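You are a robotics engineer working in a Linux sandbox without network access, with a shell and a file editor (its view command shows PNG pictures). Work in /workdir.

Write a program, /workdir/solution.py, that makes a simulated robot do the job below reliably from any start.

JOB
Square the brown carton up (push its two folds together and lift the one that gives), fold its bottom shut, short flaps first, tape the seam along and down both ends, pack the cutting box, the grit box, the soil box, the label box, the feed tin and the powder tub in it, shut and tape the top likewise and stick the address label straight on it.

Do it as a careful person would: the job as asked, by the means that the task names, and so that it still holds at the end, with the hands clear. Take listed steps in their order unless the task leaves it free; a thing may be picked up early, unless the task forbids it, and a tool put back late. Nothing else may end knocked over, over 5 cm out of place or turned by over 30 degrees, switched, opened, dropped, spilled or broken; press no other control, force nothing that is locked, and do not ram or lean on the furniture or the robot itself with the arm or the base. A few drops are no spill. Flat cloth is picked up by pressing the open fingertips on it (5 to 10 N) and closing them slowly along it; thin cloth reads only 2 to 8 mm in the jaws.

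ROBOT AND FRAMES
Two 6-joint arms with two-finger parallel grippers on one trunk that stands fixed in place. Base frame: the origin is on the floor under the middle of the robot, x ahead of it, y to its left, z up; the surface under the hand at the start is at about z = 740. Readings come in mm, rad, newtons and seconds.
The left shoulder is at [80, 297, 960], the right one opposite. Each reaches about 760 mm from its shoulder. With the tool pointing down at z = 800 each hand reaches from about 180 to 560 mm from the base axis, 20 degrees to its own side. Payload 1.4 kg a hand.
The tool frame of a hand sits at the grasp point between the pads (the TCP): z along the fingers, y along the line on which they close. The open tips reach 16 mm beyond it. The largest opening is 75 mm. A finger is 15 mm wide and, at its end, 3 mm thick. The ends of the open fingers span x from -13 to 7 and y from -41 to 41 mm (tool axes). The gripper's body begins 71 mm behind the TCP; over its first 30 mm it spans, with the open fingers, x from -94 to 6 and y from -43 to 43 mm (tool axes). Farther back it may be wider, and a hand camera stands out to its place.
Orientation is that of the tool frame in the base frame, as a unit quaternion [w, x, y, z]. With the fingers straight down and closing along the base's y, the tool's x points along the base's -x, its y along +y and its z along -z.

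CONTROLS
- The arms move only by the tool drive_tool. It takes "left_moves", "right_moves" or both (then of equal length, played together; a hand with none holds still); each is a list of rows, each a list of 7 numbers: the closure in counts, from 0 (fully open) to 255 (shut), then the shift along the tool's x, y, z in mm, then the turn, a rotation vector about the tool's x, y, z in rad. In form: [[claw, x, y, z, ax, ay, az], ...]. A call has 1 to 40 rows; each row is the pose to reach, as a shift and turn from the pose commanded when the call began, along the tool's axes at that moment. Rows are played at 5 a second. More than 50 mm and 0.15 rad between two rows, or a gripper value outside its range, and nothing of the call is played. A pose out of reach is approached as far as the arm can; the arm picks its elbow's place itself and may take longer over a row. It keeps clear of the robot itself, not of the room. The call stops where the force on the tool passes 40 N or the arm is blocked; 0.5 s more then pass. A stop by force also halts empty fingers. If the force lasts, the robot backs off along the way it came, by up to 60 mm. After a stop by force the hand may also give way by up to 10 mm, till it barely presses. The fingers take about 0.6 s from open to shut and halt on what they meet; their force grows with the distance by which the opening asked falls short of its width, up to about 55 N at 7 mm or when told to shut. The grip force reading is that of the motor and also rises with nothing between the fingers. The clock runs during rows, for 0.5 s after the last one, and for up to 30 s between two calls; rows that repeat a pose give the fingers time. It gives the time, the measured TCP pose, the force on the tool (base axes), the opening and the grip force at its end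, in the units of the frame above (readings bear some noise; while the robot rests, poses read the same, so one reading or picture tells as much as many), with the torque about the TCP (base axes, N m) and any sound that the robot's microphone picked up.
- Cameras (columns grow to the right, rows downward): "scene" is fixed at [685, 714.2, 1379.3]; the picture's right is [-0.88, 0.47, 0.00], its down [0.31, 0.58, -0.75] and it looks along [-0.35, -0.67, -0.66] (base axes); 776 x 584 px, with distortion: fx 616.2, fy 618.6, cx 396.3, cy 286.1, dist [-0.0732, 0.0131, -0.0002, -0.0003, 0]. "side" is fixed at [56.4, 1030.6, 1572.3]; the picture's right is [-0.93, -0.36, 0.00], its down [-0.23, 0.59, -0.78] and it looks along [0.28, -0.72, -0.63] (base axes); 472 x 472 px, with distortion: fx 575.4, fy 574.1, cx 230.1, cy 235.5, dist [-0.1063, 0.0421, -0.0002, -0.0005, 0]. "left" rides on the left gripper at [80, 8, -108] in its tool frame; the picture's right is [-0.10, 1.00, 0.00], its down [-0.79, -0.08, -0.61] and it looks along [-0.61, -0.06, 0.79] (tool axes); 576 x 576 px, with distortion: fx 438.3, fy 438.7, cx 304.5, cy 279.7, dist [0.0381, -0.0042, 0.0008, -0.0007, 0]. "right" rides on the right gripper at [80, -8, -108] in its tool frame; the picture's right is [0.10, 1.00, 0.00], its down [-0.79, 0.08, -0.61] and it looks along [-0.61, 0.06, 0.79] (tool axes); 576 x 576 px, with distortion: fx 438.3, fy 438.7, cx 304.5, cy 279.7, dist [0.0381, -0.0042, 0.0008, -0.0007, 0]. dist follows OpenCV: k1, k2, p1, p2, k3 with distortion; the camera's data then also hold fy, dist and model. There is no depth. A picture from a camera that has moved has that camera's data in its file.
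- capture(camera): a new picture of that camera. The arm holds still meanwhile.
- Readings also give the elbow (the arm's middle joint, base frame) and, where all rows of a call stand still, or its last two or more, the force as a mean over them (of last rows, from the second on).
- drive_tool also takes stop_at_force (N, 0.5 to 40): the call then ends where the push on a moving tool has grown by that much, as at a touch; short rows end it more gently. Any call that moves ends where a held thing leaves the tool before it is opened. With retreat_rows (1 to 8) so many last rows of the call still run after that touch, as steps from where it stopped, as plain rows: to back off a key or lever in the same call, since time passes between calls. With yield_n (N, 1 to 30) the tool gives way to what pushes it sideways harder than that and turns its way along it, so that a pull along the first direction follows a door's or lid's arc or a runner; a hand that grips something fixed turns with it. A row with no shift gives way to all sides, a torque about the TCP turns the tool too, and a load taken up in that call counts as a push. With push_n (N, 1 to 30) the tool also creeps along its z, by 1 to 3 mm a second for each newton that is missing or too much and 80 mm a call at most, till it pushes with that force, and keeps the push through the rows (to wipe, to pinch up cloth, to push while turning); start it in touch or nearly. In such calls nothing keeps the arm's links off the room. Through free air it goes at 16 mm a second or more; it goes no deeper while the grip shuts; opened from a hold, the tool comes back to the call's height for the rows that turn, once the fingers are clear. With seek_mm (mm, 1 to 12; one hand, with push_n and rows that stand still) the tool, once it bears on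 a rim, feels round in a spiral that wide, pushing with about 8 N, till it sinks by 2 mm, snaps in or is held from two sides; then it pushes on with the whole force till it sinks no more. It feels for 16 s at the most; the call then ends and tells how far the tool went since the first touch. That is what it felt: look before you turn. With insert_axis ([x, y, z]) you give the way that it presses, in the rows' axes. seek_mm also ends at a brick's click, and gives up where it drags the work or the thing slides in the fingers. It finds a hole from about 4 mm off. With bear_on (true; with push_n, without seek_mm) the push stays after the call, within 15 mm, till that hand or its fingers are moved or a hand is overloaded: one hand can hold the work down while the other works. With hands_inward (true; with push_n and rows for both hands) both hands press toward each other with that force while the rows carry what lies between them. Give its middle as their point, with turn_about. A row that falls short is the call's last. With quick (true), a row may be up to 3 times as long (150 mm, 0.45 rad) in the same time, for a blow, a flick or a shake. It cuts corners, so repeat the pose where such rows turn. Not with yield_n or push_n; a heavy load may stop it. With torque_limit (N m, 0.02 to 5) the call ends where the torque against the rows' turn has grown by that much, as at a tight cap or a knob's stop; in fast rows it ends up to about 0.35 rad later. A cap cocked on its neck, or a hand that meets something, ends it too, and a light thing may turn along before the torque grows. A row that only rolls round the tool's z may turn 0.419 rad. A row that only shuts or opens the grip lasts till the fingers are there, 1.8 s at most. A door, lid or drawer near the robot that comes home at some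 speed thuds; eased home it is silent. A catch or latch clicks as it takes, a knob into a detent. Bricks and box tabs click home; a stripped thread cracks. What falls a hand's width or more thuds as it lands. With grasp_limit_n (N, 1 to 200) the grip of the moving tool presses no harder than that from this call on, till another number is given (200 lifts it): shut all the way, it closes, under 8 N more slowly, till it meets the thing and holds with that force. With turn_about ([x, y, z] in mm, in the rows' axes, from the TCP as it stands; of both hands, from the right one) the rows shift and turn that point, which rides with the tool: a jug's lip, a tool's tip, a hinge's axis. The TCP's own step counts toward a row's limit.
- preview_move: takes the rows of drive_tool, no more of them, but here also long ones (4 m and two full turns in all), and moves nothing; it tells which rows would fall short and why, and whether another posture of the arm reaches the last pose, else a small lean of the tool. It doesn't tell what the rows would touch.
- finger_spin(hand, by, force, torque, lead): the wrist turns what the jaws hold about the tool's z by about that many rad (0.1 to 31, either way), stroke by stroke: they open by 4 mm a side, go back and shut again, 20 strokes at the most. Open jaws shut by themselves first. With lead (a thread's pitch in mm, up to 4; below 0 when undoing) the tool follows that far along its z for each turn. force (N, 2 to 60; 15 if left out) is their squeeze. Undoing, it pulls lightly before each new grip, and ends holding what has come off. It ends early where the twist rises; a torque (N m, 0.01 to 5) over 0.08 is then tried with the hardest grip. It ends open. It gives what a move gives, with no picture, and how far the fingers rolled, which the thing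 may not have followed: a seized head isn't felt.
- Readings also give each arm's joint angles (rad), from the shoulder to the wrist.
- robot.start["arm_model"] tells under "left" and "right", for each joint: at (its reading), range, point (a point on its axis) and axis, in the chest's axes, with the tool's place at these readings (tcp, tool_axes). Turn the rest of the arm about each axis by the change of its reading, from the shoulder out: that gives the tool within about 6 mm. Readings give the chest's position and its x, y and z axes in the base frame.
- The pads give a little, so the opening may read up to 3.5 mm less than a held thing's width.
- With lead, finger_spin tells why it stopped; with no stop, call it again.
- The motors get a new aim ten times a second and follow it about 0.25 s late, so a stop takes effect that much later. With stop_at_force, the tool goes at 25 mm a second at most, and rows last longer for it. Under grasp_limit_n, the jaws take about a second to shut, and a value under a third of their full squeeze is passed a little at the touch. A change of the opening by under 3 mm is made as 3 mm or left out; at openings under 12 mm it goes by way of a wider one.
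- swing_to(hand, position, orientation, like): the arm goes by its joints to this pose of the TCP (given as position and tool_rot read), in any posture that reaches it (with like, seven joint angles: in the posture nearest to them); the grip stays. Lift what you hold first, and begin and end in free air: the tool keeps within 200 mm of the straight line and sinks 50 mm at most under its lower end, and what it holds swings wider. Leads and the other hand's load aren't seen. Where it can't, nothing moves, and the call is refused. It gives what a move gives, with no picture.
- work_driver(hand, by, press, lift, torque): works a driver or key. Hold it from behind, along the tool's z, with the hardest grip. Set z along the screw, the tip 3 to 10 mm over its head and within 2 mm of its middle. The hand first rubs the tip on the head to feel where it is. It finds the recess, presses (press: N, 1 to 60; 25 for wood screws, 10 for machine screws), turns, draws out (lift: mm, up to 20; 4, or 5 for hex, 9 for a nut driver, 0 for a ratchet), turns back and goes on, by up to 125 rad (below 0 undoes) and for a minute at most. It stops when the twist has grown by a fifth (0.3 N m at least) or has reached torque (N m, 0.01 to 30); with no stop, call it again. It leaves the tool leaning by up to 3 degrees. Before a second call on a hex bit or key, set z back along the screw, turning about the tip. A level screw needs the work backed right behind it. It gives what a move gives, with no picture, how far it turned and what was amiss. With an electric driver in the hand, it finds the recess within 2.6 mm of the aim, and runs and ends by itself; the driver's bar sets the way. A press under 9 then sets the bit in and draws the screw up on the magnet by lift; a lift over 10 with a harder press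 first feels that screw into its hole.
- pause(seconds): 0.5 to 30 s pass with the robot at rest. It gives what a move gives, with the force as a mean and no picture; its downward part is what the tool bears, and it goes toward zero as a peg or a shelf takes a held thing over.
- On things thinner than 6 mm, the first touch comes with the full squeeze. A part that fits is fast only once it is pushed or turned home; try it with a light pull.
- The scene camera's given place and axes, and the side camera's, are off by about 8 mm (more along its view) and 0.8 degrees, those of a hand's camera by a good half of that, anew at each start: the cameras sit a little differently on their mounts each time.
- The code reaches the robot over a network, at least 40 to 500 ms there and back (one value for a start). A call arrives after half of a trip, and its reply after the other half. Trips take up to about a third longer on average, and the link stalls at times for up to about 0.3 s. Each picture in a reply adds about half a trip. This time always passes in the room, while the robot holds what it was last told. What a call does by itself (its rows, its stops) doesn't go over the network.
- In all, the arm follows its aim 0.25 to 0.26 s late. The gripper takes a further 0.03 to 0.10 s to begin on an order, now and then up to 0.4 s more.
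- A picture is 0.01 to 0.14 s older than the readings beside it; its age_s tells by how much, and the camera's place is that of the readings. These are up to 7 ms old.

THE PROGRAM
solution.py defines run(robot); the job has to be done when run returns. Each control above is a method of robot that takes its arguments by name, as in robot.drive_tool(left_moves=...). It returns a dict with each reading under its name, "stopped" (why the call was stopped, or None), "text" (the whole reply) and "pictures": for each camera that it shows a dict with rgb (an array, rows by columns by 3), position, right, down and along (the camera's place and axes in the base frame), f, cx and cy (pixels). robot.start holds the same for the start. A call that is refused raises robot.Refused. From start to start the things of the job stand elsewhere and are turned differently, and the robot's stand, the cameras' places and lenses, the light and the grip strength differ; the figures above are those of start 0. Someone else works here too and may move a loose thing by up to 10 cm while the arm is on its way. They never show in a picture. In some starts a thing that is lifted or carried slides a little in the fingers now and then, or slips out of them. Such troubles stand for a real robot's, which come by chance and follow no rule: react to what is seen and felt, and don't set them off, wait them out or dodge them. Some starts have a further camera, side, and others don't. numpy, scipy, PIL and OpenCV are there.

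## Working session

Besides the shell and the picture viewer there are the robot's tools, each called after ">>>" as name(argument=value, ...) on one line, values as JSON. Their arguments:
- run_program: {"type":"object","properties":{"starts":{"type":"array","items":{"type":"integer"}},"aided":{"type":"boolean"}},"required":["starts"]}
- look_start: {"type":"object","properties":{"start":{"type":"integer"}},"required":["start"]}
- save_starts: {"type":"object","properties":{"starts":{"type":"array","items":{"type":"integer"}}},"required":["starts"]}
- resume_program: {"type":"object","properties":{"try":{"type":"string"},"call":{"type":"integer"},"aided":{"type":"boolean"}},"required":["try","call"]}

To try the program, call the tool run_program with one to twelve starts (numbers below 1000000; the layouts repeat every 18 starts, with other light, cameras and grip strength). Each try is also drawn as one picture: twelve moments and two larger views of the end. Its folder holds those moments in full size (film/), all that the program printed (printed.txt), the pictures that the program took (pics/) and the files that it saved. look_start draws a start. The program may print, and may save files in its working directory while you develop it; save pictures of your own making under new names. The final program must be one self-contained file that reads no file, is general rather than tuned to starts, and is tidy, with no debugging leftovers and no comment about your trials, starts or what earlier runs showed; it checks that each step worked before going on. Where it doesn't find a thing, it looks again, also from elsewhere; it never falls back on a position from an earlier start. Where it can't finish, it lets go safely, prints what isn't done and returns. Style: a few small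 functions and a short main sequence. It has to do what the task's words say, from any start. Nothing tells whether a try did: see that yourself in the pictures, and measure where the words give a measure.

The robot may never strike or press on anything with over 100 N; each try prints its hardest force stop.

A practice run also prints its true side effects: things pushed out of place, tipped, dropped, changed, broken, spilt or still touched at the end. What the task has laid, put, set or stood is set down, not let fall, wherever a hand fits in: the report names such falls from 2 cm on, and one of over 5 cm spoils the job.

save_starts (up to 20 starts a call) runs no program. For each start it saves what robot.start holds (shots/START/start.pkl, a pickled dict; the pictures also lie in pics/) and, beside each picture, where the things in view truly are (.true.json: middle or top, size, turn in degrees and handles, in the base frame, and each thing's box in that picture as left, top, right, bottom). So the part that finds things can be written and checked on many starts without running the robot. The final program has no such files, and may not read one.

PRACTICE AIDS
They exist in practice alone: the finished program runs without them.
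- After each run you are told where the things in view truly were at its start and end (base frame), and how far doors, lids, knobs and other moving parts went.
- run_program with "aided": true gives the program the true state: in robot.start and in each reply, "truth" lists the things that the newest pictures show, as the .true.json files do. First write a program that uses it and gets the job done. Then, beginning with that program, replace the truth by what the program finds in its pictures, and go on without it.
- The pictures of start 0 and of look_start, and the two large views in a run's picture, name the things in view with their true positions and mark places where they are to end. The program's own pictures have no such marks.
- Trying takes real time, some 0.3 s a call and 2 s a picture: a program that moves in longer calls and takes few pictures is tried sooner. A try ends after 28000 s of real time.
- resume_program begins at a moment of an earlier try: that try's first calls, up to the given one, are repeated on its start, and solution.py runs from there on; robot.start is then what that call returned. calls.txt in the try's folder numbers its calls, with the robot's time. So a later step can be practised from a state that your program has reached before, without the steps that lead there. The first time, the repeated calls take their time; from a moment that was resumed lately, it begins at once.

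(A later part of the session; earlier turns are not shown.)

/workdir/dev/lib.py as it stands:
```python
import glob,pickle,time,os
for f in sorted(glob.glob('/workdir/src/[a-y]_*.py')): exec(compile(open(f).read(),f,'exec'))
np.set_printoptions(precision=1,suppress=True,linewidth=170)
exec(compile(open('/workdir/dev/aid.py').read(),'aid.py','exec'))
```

```bash
cd /workdir; cat dev/log*.txt | cut -c1-220
```

```text
tape 092445_0 replays 0
lying [42 66s] at [ 377. -116.  829.] x [   1. -100.    0.] z [-100.   -1.    0.] corner 92 [ 0. -0. -0.  0.  0.  0.  0.  0.]
place [400. -40.   0.] 121.99999999993737
  pinch [1.1 0.2 0.  0.  0.  0.  0.  2.2] [50.  0. 12.]
  stop 0.0656999445332254 [(0, 5, 90)]
before [46 79s] l [274.  31. 915.] e[-0. -1. -0.] r0 F[-1.  2.  1.] w26 | r [ 274. -241.  904.] e[ 0. -0. -1.] r1 F[ 1. -1. -0.] w0
before [48 79s] at [ 377. -113.  828.] x [   1. -100.    0.] z [-100.   -1.    0.] corner 94 [ 0. -0. -0.  0.  0.  0.  0.  0.]
in [49 81s] l [280.  -3. 917.] e[5. 2. 2.] r1 F[-0.  7.  1.] w26 | r [ 272. -236.  905.] e[-1.  1. -0.] r0 F[ 0. -6.  2.] w0
in [51 81s] at [ 377. -115.  829.] x [  -0. -100.    0.] z [-100.    0.    0.] corner 93 [ 0. -0. 30.  0.  0.  0.  0.  0.]
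pinched [52 83s] l [281.  -8. 936.] e[ 6. -3. 20.] r5 F[-0.  8.  1.] w3 | r [ 272. -239.  905.] e[-1. -2. -1.] r1 F[ 0. -7. -1.] w0
      [  4. 108.  48.] 11 91 849 11
      [  5. 108.  48.] 10 91 889 10
      [  6. 107.  50.] 7 91 923 7
      [  7. 106.  51.] 5 92 925 5
      [  5. 106.  53.] 4 93 906 4
down [70 97s] l [414. 102. 980.] e[-0.  1.  4.] r1 F[-0. -1.  4.] w3 | r [ 251. -343. 1054.] e[-2. -2.  2.] r1 F[-0.  1.  0.] w0
stands [74 100s] at [399. -51. 876.] x [ 53. -85.  -0.] z [ -0.  -0. 100.] corner 88 [ 1.  1. 16.  1.  0.  0.  0.  0.]
  short 3.7 [(-24, 37, -162), (52, 13, 170)]
  short 24.6 [(80, 41, -119), (52, 13, -135)]
  short 3.7 [(-24, 37, -162), (52, 13, 170)]
  short 24.6 [(80, 41, -119), (52, 13, -135)]
at flaps [80 112s] l [326.  66. 991.] e[-1.  1. -2.] r0 F[0. 0. 1.] w0 | r [ 471. -167.  994.] e[0. 1. 0.] r0 F[ 2. -1. -1.] w0
short held [82 128s] l [348.  29. 876.] e[-1.  2. -1.] r1 F[-1.  0.  0.] w0 | r [ 448. -127.  879.] e[-1.  3.  2.] r1 F[-5.  0.  1.] w0
short held [84 128s] at [393. -41. 876.] x [ 52. -85.   0.] z [  0.   0. 100.] corner 89 [160.   1. 149.   1.   0.   0.   0.   0.]
short [88 132s] at [393. -41. 876.] x [ 52. -85.   0.] z [  0.   0. 100.] corner 89 [98.  1. 91.  1.  0.  0.  0.  0.]
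  handy 0.4 [0. 0. 0.] 39.0
gun gripped [94 142s] r [ 338. -483.  765.] e[-2. -0. -2.] r0 F[ 0. -0.  0.] w22
gun lifted [95 143s] r [ 342. -485.  792.] e[ 1. -2. -0.] r0 F[ 0.  0. -7.] w22
gun down [97 146s] r [ 353. -500.  765.] e[-4. -1. -1.] r1 F[-1. -0.  1.] w22
saved pre call 100
  long [3, 1] 126.9 [(0, 5, 144), (125, 27, 101)] 8.2 [(-28, 49, 151), (-13, 49, 166)]
  long [1, 3] 0.3 [(40, 29, -43), (40, 29, -43)] 2.0 [(-103, 40, -103), (-103, 30, -103)]
at flaps [105 166s] l [459.  56. 994.] e[-1. -1. -2.] r1 F[5. 1. 0.] w0 | r [273. -54. 995.] e[-0. -1. -0.] r0 F[-1.  0.  1.] w0
press [106 167s] l [442.  45. 997.] e[-2. -2. -1.] r1 F[9. 0. 0.] w0 | r [291. -40. 998.] e[ 1.  2. -1.] r1 F[-4. -3. -4.] w0
press [107 169s] l [423.  34. 993.] e[ 1.  1. -2.] r1 F[10.  2.  3.] w0 | r [308. -28. 994.] e[-3.  1. -1.] r1 F[-7. -4.  1.] w0
press [108 170s] l [401.  20. 977.] e[ 1. -0. -1.] r0 F[8. 1. 5.] w0 | r [330. -15. 976.] e[-3.  2. -2.] r1 F[-7. -3.  4.] w0
press [109 171s] l [388.  12. 952.] e[-0. -1. -2.] r0 F[ 4. -0.  6.] w0 | r [342.  -7. 952.] e[-3.  2. -2.] r1 F[1. 1. 7.] w0
press [110 172s] l [389.  11. 933.] e[ 2. -1.  4.] r1 F[-3.  2.  7.] w0 | r [347.  -4. 934.] e[1. 5. 5.] r1 F[-1.  0. 13.] w0
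long [112 172s] at [393. -40. 876.] x [ 53. -85.   0.] z [ -0.   0. 100.] corner 88 [98. 90. 92. 90.  0.  0.  0. -2.]
aside [113 175s] l [388.  10. 932.] e[ 1. -2.  4.] r1 F[ 0.  1. 12.] w0 | r [379. -54. 932.] e[-3. 14.  3.] r3 F[-1.  4. 11.] w0
aside [115 175s] at [395. -45. 876.] x [ 53. -85.   0.] z [  0.   0. 100.] corner 91 [98. 91. 96. 91.  0.  0.  0. -2.]
over [116 180s] l [362.  12. 935.] e[ 8. -8.  7.] r3 F[ 3. -2. 13.] w68 | r [377. -55. 932.] e[-6. 13.  3.] r4 F[-2.  3. 11.] w0
over [118 180s] at [393. -46. 876.] x [ 53. -85.   0.] z [ -0.   0. 100.] corner 91 [98. 86. 95. 91.  0.  0.  0.  0.]
held [121 183s] at [393. -46. 876.] x [ 53. -85.   0.] z [ -0.  -0. 100.] corner 91 [98. 86. 95. 91.  0.  0.  0.  0.]
gun gripped [126 197s] r [ 370. -488.  766.] e[-0.  0. -1.] r0 F[ 0.  1. -0.] w22
gun lifted [127 198s] r [ 372. -488.  793.] e[2. 1. 1.] r1 F[ 0.  1. -5.] w22
saved ready call 127
(-137.5, -57, 84, 0, 0)     roller s-137 lat1 z8 slope 84 (true 83) off [-9. -1. -1.] carton [392. -46. 876.] [86. 91.]
(-135.5, -57, 84, 6.0, 0) rip    roller s-136 lat2 z7 slope 84 (true 83) off [-9. -1. -0.] carton [391. -46. 877.] [87. 91.]
(-135.5, -24, 84, 6.0, 0) rip    roller s-136 lat4 z36 slope 85 (true 84) off [-10.  -0.  -0.] carton [387. -44. 880.] [90. 91.]
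(-139.5, -24, 82, 0, 0)     roller s-145 lat3 z43 slope 82 (true 81) off [-10.  -1.   0.] carton [390. -45. 878.] [87. 91.]
(-138.5, 5, 80, 0, 0)     roller s-142 lat3 z73 slope 80 (true 79) off [-10.  -0.   0.] carton [391. -45. 878.] [87. 91.]
(-113.5, 4, 78, 0, 0)     roller s-115 lat5 z74 slope 78 (true 77) off [-10.  -0.  -1.] carton [391. -46. 877.] [87. 91.]
(-113.5, 0, 78, 0, 6.0) rip    roller s-115 lat-2 z65 slope 78 (true 77) off [-10.  -1.  -1.] carton [392. -46. 876.] [90. 91.]
(-40, 0, 65, 0, 6.0) rip    roller s-47 lat1 z67 slope 64 (true 64) off [-10.  -0.  -3.] carton [391. -46. 876.] [90. 91.]
  steady 30 36.79636836196932 [(-69, 48, 122), (-69, 48, 122), (-69, 48, 122), (-61, 60, 124), (-69, 48, 122), (-69, 48, 122), (-82, 56, 118)]
waiting [150 227s] l [448.  60. 951.] e[-1. -1. -2.] r0 F[2. 0. 1.] w0 | r [417. -85. 943.] e[ 4. -5.  3.] r1 F[ 0. -2.  0.] w22
(0, 0, 40, 0, 6.0) rip    roller s-6 lat-5 z67 slope 39 (true 39) off [-8.  0. -6.] carton [392. -46. 877.] [90. 91.]
(60, 0, 30, 0, 6.0) rip    roller s51 lat-4 z68 slope 29 (true 28) off [-8. -0. -7.] carton [392. -46. 877.] [90. 91.]
(113.5, 0, 30, 0, 6.0) rip    roller s106 lat-3 z69 slope 29 (true 28) off [-8.  0. -7.] carton [392. -46. 877.] [90. 91.]
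steady [157 237s] l [398. -16. 931.] e[-1.  3.  3.] r1 F[ 1.  0. 18.] w0 | r [332.  42. 945.] e[ 0. -8.  5.] r1 F[ 0. -5.  1.] w22
saved edge call 158
(113.5, 4, 30, 0, 0)     roller s103 lat-6 z68 slope 27 (true 27) off [-9.  0. -7.] carton [392. -46. 877.] [90. 91.]
(140.5, 5, 30, 0, 0)     roller s100 lat-7 z69 slope 27 (true 26) off [-9. -0. -7.] carton [392. -46. 876.] [90. 90.]
(140.5, -26, 30, 0, 0)     roller s98 lat-8 z69 slope 26 (true 25) off [-9.  0. -8.] carton [392. -46. 876.] [90. 90.]
(135.5, -26, 30, -6.0, 0)     roller s96 lat-10 z68 slope 25 (true 24) off [-8.  0. -7.] carton [392. -46. 876.] [90. 90.]
(135.5, -57, 30, -6.0, 0)     roller s73 lat-29 z65 slope 15 (true 14) off [-9. -2. -6.] carton [392. -46. 876.] [90. 90.]
(147.5, -57, 30, 0, 0)     roller s99 lat-19 z68 slope 17 (true 16) off [-8. -0. -8.] carton [392. -46. 876.] [90. 90.]
(160.5, -40, 60, 0, 0)     roller s99 lat-16 z68 slope 25 (true 23) off [-9. -0. -7.] carton [392. -46. 876.] [90. 90.]
(175.5, 70, 65, 0, 0)     roller s100 lat-17 z68 slope 25 (true 24) off [-9.  0. -7.] carton [392. -46. 876.] [90. 90.]
end [186 260s] at [392. -46. 876.] x [ 54. -84.   0.] z [ -0.   0. 100.] corner 90 [98. 90. 94. 90.  0.  0.  0.  0.]
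```

```bash
cd /workdir; ls; ls dev src; wc -l src/*.py; cat dev/exp.py
```

```text
dev
pics
runs
shots
solution.py
src
start0
tab.py
dev:
__pycache__
aid.py
ba.py
bot2.py
cal0.pkl
cal0.pkl.ba
cal_325_-85.npy
cal_325_15.npy
cal_340_21.npy
cal_363_-22.npy
cal_427_-56.npy
cal_429_21.npy
cal_450_-51.npy
calib.py
exp.py
fit1.py
fit2.py
fl.py
fr.py
fr2.py
fr_2241.pkl
fr_2356.pkl
fr_2507.pkl
gauge.py
gun.pkl
kin.py
lay.py
lib.py
log_7030.txt
old_f_square.txt
old_g_turn.txt
plan18.py
rob.py
sh.py
shape.pkl
st_a.pkl
st_b.pkl
st_c.pkl
st_d.pkl
st_e.pkl
st_edge.pkl
st_first.pkl
st_g.pkl
st_h.pkl
st_half.pkl
st_held.pkl
st_lie.pkl
st_lie1839.pkl
st_lie7009.pkl
st_lie7086.pkl
st_long.pkl
st_pre.pkl
st_ready.pkl
st_round.pkl
st_short.pkl
st_short2.pkl
st_short3.pkl
st_short4418.pkl
st_short6850.pkl
st_sq.pkl
st_sq4418.pkl
st_sq515.pkl
st_sq6850.pkl
st_stood.pkl
st_stood1839.pkl
st_stood3.pkl
st_stood7009.pkl
st_stood7086.pkl
survey.py
sv_1839.pkl
sv_2009.pkl
sv_5470.pkl
sv_6170.pkl
sv_6201.pkl
sv_6606.pkl
sv_6850.pkl
sv_7086.pkl
t1.py
t2.py
t3.py
tape.py
tapes
tcal.py
th0.npy
tr_325_-85.pkl
tr_325_15.pkl
tr_340_21.pkl
tr_363_-22.pkl
tr_427_-56.pkl
tr_429_21.pkl
tr_450_-51.pkl
truecam.py

src:
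a_geo.py
b_arm.py
c_model.py
d_calib.py
f_square.py
g_turn.py
h_shut.py
i_tape.py
  212 src/a_geo.py
  277 src/b_arm.py
   37 src/c_model.py
  200 src/d_calib.py
  195 src/f_square.py
  102 src/g_turn.py
  109 src/h_shut.py
  101 src/i_tape.py
 1233 total
from lib import *
REPLAY=False
def run(robot):
    rig,m=load(robot,'sq6850'); c=true_carton(rig,'lying'); room=true_boxes(rig); gun=true_gun(rig); home=gun; rest=true_boxes(rig,('green tape gun',))
    place=work_spot(room); print('place',pos(place),heading(place[:3,1]))
    stand_up(rig,c,place,room); c=true_carton(rig,'stands')
    if c.T[2,2]<.99: return
    fold_short_flaps(rig,c,room,150); c=true_carton(rig,'short')
    if min(c.flaps[[0,2]])<84: return
    gun=shift_gun(rig,gun,handy_place(rig,gun,rest+c.panels()),rest+c.panels()); park(rig,rig.right,rest+c.panels()+[gun_box(gun)])
    save(rig,'pre',c=c,room=rest,gun=gun,home=home)
    c=fold_long_flaps(rig,c,rest+[gun_box(gun)]); c=true_carton(rig,'held')
    if min(c.flaps[[1,3]])<85: return
    take_gun(rig,gun,TAPING_GRIP,rest+c.panels()); save(rig,'ready',c=c,room=rest,gun=gun,home=home); rig.hush=True; rig.shots=[]
    tape_seam(rig,c,rest); true_carton(rig,'end')
    sheet(rig.shots,3,480,crop={'side':(130,0,400,270),'scene':(150,0,500,350)})
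```

```bash
cd /workdir; cat src/a_geo.py src/b_arm.py
```

```text
"""Makes up a flat carton, packs it, tapes it and labels it. Lengths are mm, forces N, frames 4x4 matrices."""
import heapq
import itertools
import re
from types import SimpleNamespace as Record

import cv2
import numpy as np
from scipy import ndimage, optimize, sparse
from scipy.spatial.transform import Rotation

A = np.array
X, Y, Z = EYE = np.eye(3)
TABLE = 740.


class Failed(Exception):
    """A step that did not work and cannot be made good."""


# ---------------------------------------------------------------- geometry

def norm(v):
    return np.linalg.norm(v, axis=-1)


def unit(v):
    return np.asarray(v, float) / (norm(v)[..., None] + 1e-12)


def sin(degrees):
    return np.sin(np.radians(degrees))


def cos(degrees):
    return np.cos(np.radians(degrees))


def skew(v):
    return np.cross(EYE, np.asarray(v, float)[..., None, :])


def rot(vector):
    angle, K = norm(vector)[..., None, None], skew(unit(vector))
    return EYE + np.sin(angle) * K + (1 - np.cos(angle)) * K @ K


def rotvec(R):
    return Rotation.from_matrix(R.reshape(-1, 3, 3)).as_rotvec().reshape(R.shape[:-1])


def turn(axis, degrees):
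    return rot(np.radians(degrees)[..., None] * axis)


def angle(a, b):
    """Degrees between two directions."""
    return np.degrees(np.arccos(np.clip((unit(a) * unit(b)).sum(-1), -1, 1)))


def apart(R, S):
    """Degrees between two orientations."""
    return np.degrees(np.arccos(np.clip(((R * S).sum((-1, -2)) - 1) / 2, -1, 1)))


def heading(v):
    return np.degrees(np.arctan2(v[..., 1], v[..., 0]))


def axes(z, x):
    """The orientation with this z axis whose x axis is nearest to x."""
    y = unit(np.cross(z, x))
    return np.stack(np.broadcast_arrays(np.cross(y, unit(z)), y, unit(z)), -1)


def pose(p=(0, 0, 0), R=EYE):
    T = np.zeros(np.broadcast_shapes(np.shape(p)[:-1], R.shape[:-2]) + (4, 4))
    T[..., :3, :3], T[..., :3, 3], T[..., 3, 3] = R, p, 1
    return T


def pos(T):
    return T[..., :3, 3]


def ori(T):
    return T[..., :3, :3]


inv = np.linalg.inv


def times(R, v):
    return (R @ np.asarray(v, float)[..., None])[..., 0]


def apply(T, points):
    return times(ori(T), points) + pos(T)


def moved(T, shift):
    return pose(pos(T) + shift, ori(T))


def placed(point, R, offset):
    """The pose with orientation R whose own point `offset` lies at `point`."""
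    return pose(point - times(R, offset), R)


def between(T, U, part, offset=(0, 0, 0)):
    """Poses on the way from T to U on which their point `offset` goes straight."""
    part = np.asarray(part, float)[..., None]
    R = ori(T) @ rot(part * rotvec(ori(T).swapaxes(-1, -2) @ ori(U)))
    return placed((1 - part) * apply(T, offset) + part * apply(U, offset), R, offset)


def box(T, size):
    return Record(T=T, half=A(size, float) / 2)


# ---------------------------------------------------------------- the arms' build

HANDS = ('left', 'right')
SIDE = {'left': 1, 'right': -1}
DOWN = axes(-Z, -X)
FORWARD = axes(X, -Z)
TIP = A([-1., 0, 16])
JOINTS = ((Z, (60, 0, 960)), (Y, (20, 0, 0)), (Y, (0, 0, 264)), (Y, (245, 0, 60)), (Z, (74, 0, 0)), (X, (0, 0, 0)))
LOW = A([-2.5, -1.536, .3, -1.536, -1.536, -2.059])
HIGH = A([2.5, 2.059, 3.054, 1.536, 1.536, 2.059])
STIFFNESS = A([80, 80, 80, 10, 10, 10.])                  # of the motors, N m / rad
FLEX = np.radians([.05, .05, .03, .35, 1.4, .6])          # behind the motors, rad / N m
GIVE = FLEX / 2                                           # the same under a load on the tool
FRICTION = np.radians([.27, .57, .55, .45, .48, .39])     # how far a joint trails its command
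MASSES = ((1, (0, 0, 132), 1.4), (2, (122, 0, 55), 1.), (3, (40, 0, 20), .45), (4, (0, 0, 0), .4), (5, (70, 0, 0), .7))


def links(hand, q):
    """The frames of the six links and of the tool."""
    T, frames = pose(300 * SIDE[hand] * Y), []
    for (axis, offset), a in zip(JOINTS, np.moveaxis(q - [0, 0, np.pi / 2, 0, 0, 0], -1, 0)):
        T = T @ pose(offset, rot(a[..., None] * axis))
        frames.append(T)
    return frames + [T @ pose((166.3, 0, -44), FORWARD)]


def joints(hand, T):
    """The joint angles for a tool pose, and their least margin to a limit (below 0: out of reach)."""
    x, y, z = np.moveaxis(apply(T, (-44, 0, -166.3)) - (60, 300 * SIDE[hand], 960), -1, 0)
    swivel = np.arctan2(y, x)
    R = rot(-swivel[..., None] * Z) @ ori(T) @ FORWARD.T
    pitch = np.arctan2(-R[..., 2, 0], R[..., 0, 0])
    out, up, fore = np.hypot(x, y) - 20 - 74 * np.cos(pitch), z + 74 * np.sin(pitch), np.hypot(245, 60)
    bend = np.arccos(np.clip((out ** 2 + up ** 2 - 264 ** 2 - fore ** 2) / (2 * 264 * fore), -1, 1))
    shoulder = np.arctan2(out, up) - np.arctan2(fore * np.sin(bend), 264 + fore * np.cos(bend))
    elbow = bend + np.arctan2(60, 245)
    q = np.stack([swivel, shoulder, elbow, (pitch - shoulder - elbow + 1.5 * np.pi) % (2 * np.pi) - np.pi,
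                  np.arcsin(np.clip(R[..., 1, 0], -1, 1)), np.arctan2(-R[..., 1, 2], R[..., 1, 1])], -1)
    return q, np.minimum(np.minimum(q - LOW, HIGH - q).min(-1), (264 + fore - np.hypot(out, up)) / 100)


def torques(frames, point, force):
    """The joint torques (N m) of a force that acts at a point."""
    return np.stack([(times(ori(T), axis) * np.cross(point - pos(T), force)).sum(-1) / 1000
                     for T, (axis, _) in zip(frames, JOINTS)], -1)


def sag(frames):
    """How far the joints bend under the arm's own weight."""
    return FLEX * sum(torques(frames, apply(frames[k], centre), -9.81 * mass * Z) * (np.arange(6) <= k)
                      for k, centre, mass in MASSES)


def hull(hand, width):
    """Balls that outline an arm, as rows of link, x, y, z and radius."""
    balls = [(1, 0, 0, z, 42) for z in (130, 200, 264)] + [(2, x, 0, 60, 38) for x in (60, 120, 180, 245)]
    balls += [(3, 40, 0, 45, 35), (3, 74, 0, 58, 38), (4, 0, 0, 0, 34), (4, 45, 0, 0, 34),
              (6, 80, 8 * SIDE[hand], -108, 21), (6, 45, 0, -116, 9), (6, 15, 0, -120, 9)]
    balls += [(6, x, y, -80, 10) for x in (-84, -58, -30, -4) for y in (-33, 0, 33)]
    balls += [(6, x, y, -77, 8) for x in (-70, -44, -18) for y in (-64, 64)]
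    for z, back, thick in ((14.5, -8, 3), (0, -17, 6), (-20, -30, 9), (-35, -48, 15), (-52, -75, 24)):
        balls += [(6, x, side * (width + thick) / 2, z, thick / 2) for side in (-1, 1)
                  for x in np.linspace(back + thick / 2, 6 - thick / 2, 2 if z > -10 else 3)]
    return A(balls, float)


def ball_centres(hand, q, balls):
    frames = np.stack(links(hand, q), -3)
    return apply(frames[..., balls[:, 0].astype(int), :, :], balls[:, 1:4])


def clearance(points, boxes, table=True):
    """Each point's distance from the table top and the nearest box (below 0: inside)."""
    flat = points.reshape(-1, 3).astype(np.float32)
    least = flat[:, 2] - np.float32(TABLE if table else 0)
    for b in boxes:
        d = np.abs(ori(b.T).T.astype(np.float32) @ (flat - pos(b.T).astype(np.float32)).T) - b.half[:, None].astype(np.float32)
        least = np.minimum(least, np.sqrt((np.maximum(d, 0) ** 2).sum(0)) + np.minimum(d.max(0), 0))
    return least.reshape(points.shape[:-1])


def spread_orientations():
    k = np.arange(260)
    z = times(turn(Z, 137.508 * k), np.stack([np.sqrt(1 - (k / 130 - .996) ** 2), 0 * k, k / 130 - .996], -1))
    z = z[(z[:, 2] < .2) & (z[:, 0] > -.45)]
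    return (axes(z, X + Z + .01 * Y)[:, None] @ turn(Z, np.arange(0, 360, 18))).reshape(-1, 3, 3)


ORIENTATIONS = spread_orientations()
PLATFORM = box(pose((0, 0, 890)), (300, 860, 60))

COLUMNS = [box(pose((60, y, 950)), (90, 90, 70)) for y in (-300, 300)]

# ---------------------------------------------------------------- moving the arms

class Arm:
    """One arm: where it truly is, where it is meant to be, and the command that puts it there."""

    def __init__(self, hand, error):
        self.hand, self.side = hand, SIDE[hand]
        self.error = error              # joint zeros, place of the foot, seat of the camera
        self.width, self.force = 75., np.zeros(3)
        self.point = TIP                # where the force acts, in the tool's frame
        self.load = []                  # balls round what is held
        self.weight, self.centre = 0., TIP
        self.sense, self.trim = np.zeros(6), np.zeros(6)

    def take(self, reply):
        w, x, y, z = reply[self.hand + '_tool_rot']
        self.read = pose(reply[self.hand + '_position'], Rotation.from_quat([x, y, z, w]).as_matrix())
        self.opening, self.felt = reply[self.hand + '_width'], A(reply[self.hand + '_ft_force'])

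    @property
    def bent(self):
        q = joints(self.hand, self.read)[0]
        frames = links(self.hand, q)
        return q + sag(frames) - GIVE * self.torque(frames, self.force, self.point)

    def torque(self, frames, force, point):
        return torques(frames, apply(frames[-1], point), force) + torques(frames, apply(frames[-1], self.centre), self.weight * Z)

    @property
    def T(self):
        return moved(links(self.hand, self.bent + self.error[:6])[-1], self.error[6:9])

    def angles(self, T, force=np.zeros(3), point=None):
        """The readings that belong to a true pose, the lead that makes a force there, and the margin to the limits."""
        T = moved(T, -self.error[6:9])
        q, margin = joints(self.hand, T)
        frames = links(self.hand, q)
        torque = self.torque(frames, force, self.point if point is None else point)
        q = q - self.error[:6] - sag(frames) + GIVE * torque
        lead = torque / STIFFNESS
        return q, lead, np.minimum(np.minimum(q + lead - LOW, HIGH - q - lead).min(-1), np.maximum(margin, 0) * 3 + margin)

    def balls(self, width=None):
        return np.vstack([hull(self.hand, self.width if width is None else width)] + [(6, *b) for b in self.load])

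    def forget(self):
        """After a stop the robot takes the measured pose for its command."""
        self.raw, self.aim = self.read, self.T
        self.force, self.sense, self.trim = np.zeros(3), np.zeros(6), np.zeros(6)

    def commands(self, path, forces):
        """Joint commands along a path that make up for the joints' errors, friction and softness."""
        q, lead, _ = self.angles(path, forces)
        last, rows = self.angles(self.aim, self.force)[0], []
        for now, push in zip(q, lead):
            step, last = now - last, now
            self.trim = self.trim * np.exp(-np.abs(step) / np.where(step * self.trim < 0, .003, .1))
            self.sense = np.clip(self.sense + step / .003, -1, 1)
            rows.append(now + push + FRICTION * self.sense + self.trim)
        return np.clip(rows, LOW + .01, HIGH - .01)


class Rig:
    """The robot, moved by true poses and by the forces that the hands are to exert."""

    def __init__(self, robot):
        self.robot, self.error = robot, np.zeros(42)
        self.errors = {name: self.error[slot] for name, slot in SLOTS.items()}
        self.fixed = [name for name in robot.start['pictures'] if name not in HANDS]
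        self.arms = [Arm(hand, self.errors[hand]) for hand in HANDS]
        self.left, self.right = self.arms
        self.take(robot.start)
        for arm in self.arms:
            self.zero(arm)

    def take(self, reply):
        self.clock = reply.get('clock', getattr(self, 'clock', 0))
        for arm in self.arms:
            if arm.hand + '_position' in reply:
                arm.take(reply)

    def call(self, name, **arguments):
        reply = getattr(self.robot, name)(**arguments)
        self.take(reply)
        return reply

    def other(self, arm):
        return self.right if arm is self.left else self.left

    def shoot(self, name):
        return Shot(self, name, self.call('capture', camera=name)['pictures'][name])

    def wait(self, seconds):
        self.call('pause', seconds=float(np.clip(seconds, .5, 30)))

    def zero(self, arm):
        """Makes the robot's command known by setting it to the pose that is read."""
        T = arm.read
        x, y, z, w = Rotation.from_matrix(ori(T)).as_quat()
        try:
            self.call('swing_to', hand=arm.hand, position=pos(T).tolist(), orientation=[w, x, y, z])
            arm.unsure = False
        except self.robot.Refused:
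            arm.unsure = True
        arm.forget()
        arm.raw = T

    def send(self, commands, widths=None, **options):
        """Plays joint commands {arm: rows}, with more rows where the steps are long. Tells why it stopped, if it did."""
        poses = {arm: np.concatenate([[arm.raw], links(arm.hand, q)[-1]]) for arm, q in commands.items()}
        steps = np.max([np.maximum(norm(np.diff(pos(T), axis=0)) / 46, apart(ori(T[1:]), ori(T[:-1])) / 8)
                        for T in poses.values()], axis=0)
        index, part = A([(i, (k + 1) / n) for i, n in enumerate(np.floor(steps).astype(int) + 1) for k in range(n)]).T
        for first in range(0, len(index), 40):
            i, moves, ends = index[first:first + 40].astype(int), {}, {}
            for arm, T in poses.items():
                rows = between(T[i], T[i + 1], part[first:first + 40])
                ends[arm], rows = rows[-1], inv(arm.raw) @ rows
                width = widths[arm][i] if widths else np.full(len(i), arm.width)
                moves[arm.hand + '_moves'] = np.c_[np.clip(255 * (1 - width / 75), 0, 255), pos(rows), rotvec(ori(rows))].tolist()
            reply = self.call('drive_tool', **moves, **options)
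            for arm in poses:
                arm.raw = ends[arm]
            if reply['stopped']:
                return self.after_stop(reply, commands, widths, i)
            if 'out of reach' in reply['text']:
                for arm in poses:
                    self.zero(arm)
                return 'out of reach'

    def after_stop(self, reply, commands, widths, index):
        """A stop slackens both arms: renews the push of one that stood still, and goes on if nothing was amiss."""
        for arm in self.arms:
            arm.raw = arm.read
        row = re.search(r'stopped in row (\d+)', reply['text'])
        rest = slice(index[int(row[1]) - 1 if row else -1], None)
        still = {arm: arm.commands(A([arm.aim] * 2), arm.force) for arm in self.arms if arm not in commands and arm.force.any()}
        harmless = 'left the tool' in reply['text'] and not any(arm.load for arm in commands)
        if not harmless:
            for arm in commands:
                arm.forget()
        if still:
            self.send(still)
        if harmless:
            return self.send({arm: q[rest] for arm, q in commands.items()}, widths and {arm: w[rest] for arm, w in widths.items()})
        return reply['stopped']

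    def move(self, paths, forces=None, speed=150, rest=0, widths=None, **options):
        """Moves arms together along {arm: poses}; the {arm: forces} that they exert and their widths change from pose to pose."""
        keys, states = {}, {}
        for arm, path in zip(paths, np.broadcast_arrays(*[np.reshape(path, (-1, 4, 4)) for path in paths.values()])):
            keys[arm] = np.concatenate([[arm.aim], path])
            states[arm] = np.tile(np.r_[arm.force, arm.width], (len(keys[arm]), 1))
            states[arm][1:, :3], states[arm][1:, 3] = (forces or {}).get(arm, arm.force), (widths or {}).get(arm, arm.width)
        spans = np.max([np.max([norm(np.diff(apply(T, arm.point), axis=0)) / speed,
                                apart(ori(T[1:]), ori(T[:-1])) / min(38, 12 + speed / 5),
                                norm(np.diff(states[arm], axis=0) / (12, 12, 12, 25))], axis=0) for arm, T in keys.items()], axis=0)
        clock = np.r_[0, np.cumsum(spans + 1e-6)]
        count = int(np.ceil(clock[-1] * 5))
        u = np.interp(np.arange(1, count + rest + 1) / count * clock[-1], clock, np.arange(len(clock)))
        i = np.minimum(u.astype(int), len(spans) - 1)
        commands, openings = {}, {}
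        for arm, T in keys.items():
            state = states[arm][i] + (u - i)[:, None] * (states[arm][i + 1] - states[arm][i])
            commands[arm], openings[arm] = arm.commands(between(T[i], T[i + 1], u - i, arm.point), state[:, :3]), state[:, 3]
            arm.aim, arm.force, arm.width = T[-1], state[-1, :3], state[-1, 3]
        return self.send(commands, openings, **options)

    def grip(self, arm, width, **options):
        arm.width = width
        return self.move({arm: arm.aim}, rest=3, **options)

    def settle(self, *arms, within=1., tries=4):
        """Corrects what is left of the position error of hands that touch nothing."""
        for _ in range(tries):
            commands = {}
            for arm in arms:
                if max(norm(apply(arm.T, arm.point) - apply(arm.aim, arm.point)), 2 * apart(ori(arm.T), ori(arm.aim))) > within:
                    now = joints(arm.hand, arm.read)[0]
                    want, lead, _ = arm.angles(arm.aim, arm.force)
                    short, lag = want - now, joints(arm.hand, arm.raw)[0] - now - lead
                    way = np.sign(short)
                    lag = np.where(np.abs(short) > .0008, way * np.maximum(way * lag, .75 * FRICTION), lag - short)
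                    arm.sense = np.clip(lag / FRICTION, -1, 1)
                    arm.trim = np.clip(lag - FRICTION * arm.sense, -.04, .04)
                    commands[arm] = arm.commands(A([arm.aim] * 2), arm.force)
            if not commands or self.send(commands):
                return

    def room(self, arm, q, balls, boxes, partner=None):
        """The free distance round each ball of an arm: to the boxes, and to the other arm at a pose (False: leave it out)."""
        centres = ball_centres(arm.hand, q, balls)
        room = clearance(centres, [PLATFORM, *COLUMNS] + boxes)
        local = apply(inv(links(arm.hand, q)[1])[..., None, :, :], centres)
        own = norm(local - np.clip(local[..., 2:], 0, 264) * Z) - 45
        room = np.where(balls[:, 0] > 3, np.minimum(room, own), room)
        if partner is not False:
            other = self.other(arm)
            theirs = other.balls()
            theirs = theirs[theirs[:, 4] > 4]
            points = ball_centres(other.hand, joints(other.hand, other.aim if partner is None else partner)[0], theirs)
            squares = (centres ** 2).sum(-1)[..., None] - 2 * centres @ points.T + (points ** 2).sum(-1)
            room = np.minimum(room, (np.sqrt(np.abs(squares)) - theirs[:, 4]).min(-1) - 8)
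        return room - balls[:, 4]

    def strain(self, arm, poses, boxes, force=np.zeros(3), width=None, partner=None, point=None):
        """A cost for each pose: near 0 with room to spare, over 20 at a joint's limit or in a collision."""
        point = arm.point if point is None else point
        q, _, margin = arm.angles(poses, force, point)
        cost = (np.maximum(0, .22 - margin) / .09) ** 2 + 50 * (margin < .02)
        balls = arm.balls(width)
        reach = np.where(balls[:, 0] < 6, 200, np.hypot(balls[:, 1] - point[0], balls[:, 3] - point[2]))
        balls, need, fit = balls[reach > 22], np.minimum(20, reach[reach > 22] / 5), margin > 0
        if fit.any():
            room = (self.room(arm, q[fit] + arm.error[:6], balls, boxes, partner) / need).min(-1)
            cost[fit] += 8 * np.maximum(0, 1 - room) ** 2 + 12 * (room < 0)
        return cost

    def travel(self, arm, goal, boxes, speed=200, rest=0):
        """Takes an arm round the boxes and the other arm to a pose."""
        ends = A([arm.aim, goal])
        lifts = [moved(ends, lift * Z - back * ends[:, :3, 2]) for lift, back in ((0, 60), (70, 0), (140, 0), (130, 80), (240, 0))]
        spots = [pose((x, y * arm.side, z), turn(Y, -50) @ DOWN) for x in (330, 450) for y in (150, 380) for z in (1000, 1150)]
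        nodes, margin = joints(arm.hand, np.concatenate([ends, *lifts, spots]))
        nodes = np.vstack([np.clip(nodes[:2], LOW, HIGH), nodes[2:][margin[2:] > .05]])
        balls = arm.balls()
        need = np.minimum(22, self.room(arm, nodes[:2], balls, boxes) - 1)
        origin = ball_centres(arm.hand, nodes[:2], balls)

        def leg(i, j):
            size = np.abs(nodes[i] - nodes[j]).max()
            return np.linspace(nodes[i], nodes[j], int(size / .04) + 2)

        def cost(i, j):
            q = leg(i, j)
            gone = norm(ball_centres(arm.hand, q, balls)[:, None] - origin)
            lack = np.minimum(22, (need + gone / 6).min(1)) - self.room(arm, q, balls, boxes)
            return ((np.maximum(0, lack.max(-1)) / 7) ** 3).sum()

        queue, done = [(0, True, (0,))], set()
        while True:
            total, checked, route = heapq.heappop(queue)
            if route[-1] in done:
                continue
            if not checked:
                heapq.heappush(queue, (total + cost(*route[-2:]), True, route))
            elif route[-1] == 1:
                break
            else:
                done.add(route[-1])
                for j in set(range(len(nodes))) - done:
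                    heapq.heappush(queue, (total + .1 + norm((nodes[j] - nodes[route[-1]]) * [1, 1, 1, .6, .6, .3]), False, route + (j,)))
        path = links(arm.hand, np.vstack([leg(i, j)[1:] for i, j in zip(route, route[1:])]))[-1]
        path[-1] = goal
        stopped = self.move({arm: path}, speed=speed, rest=rest)
        if arm.unsure:
            self.zero(arm)
            stopped = self.move({arm: goal})
        return stopped


def smoothest(orientations, costs, stiffness=1.):
    """Picks one orientation for each stage so that their costs and the turns between them are least."""
    keep = [np.argsort(c)[:500] for c in costs]
    options = [np.broadcast_to(orientations, (len(costs),) + orientations.shape[-3:][-3:])[i][k] for i, k in enumerate(keep)]
    total, back = costs[0][keep[0]], []
    for before, now, c, k in zip(options, options[1:], costs[1:], keep[1:]):
        turns = 3 - now.reshape(-1, 9) @ before.reshape(-1, 9).T
        ways = total + 15 * stiffness * turns
        back.append(ways.argmin(1))
        total = ways.min(1) + c[k]
    picks = [total.argmin()]
    for b in back[::-1]:
        picks.insert(0, b[picks[0]])
    return A([o[i] for o, i in zip(options, picks)]), max(c[k[i]] for c, k, i in zip(costs, keep, picks))
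```

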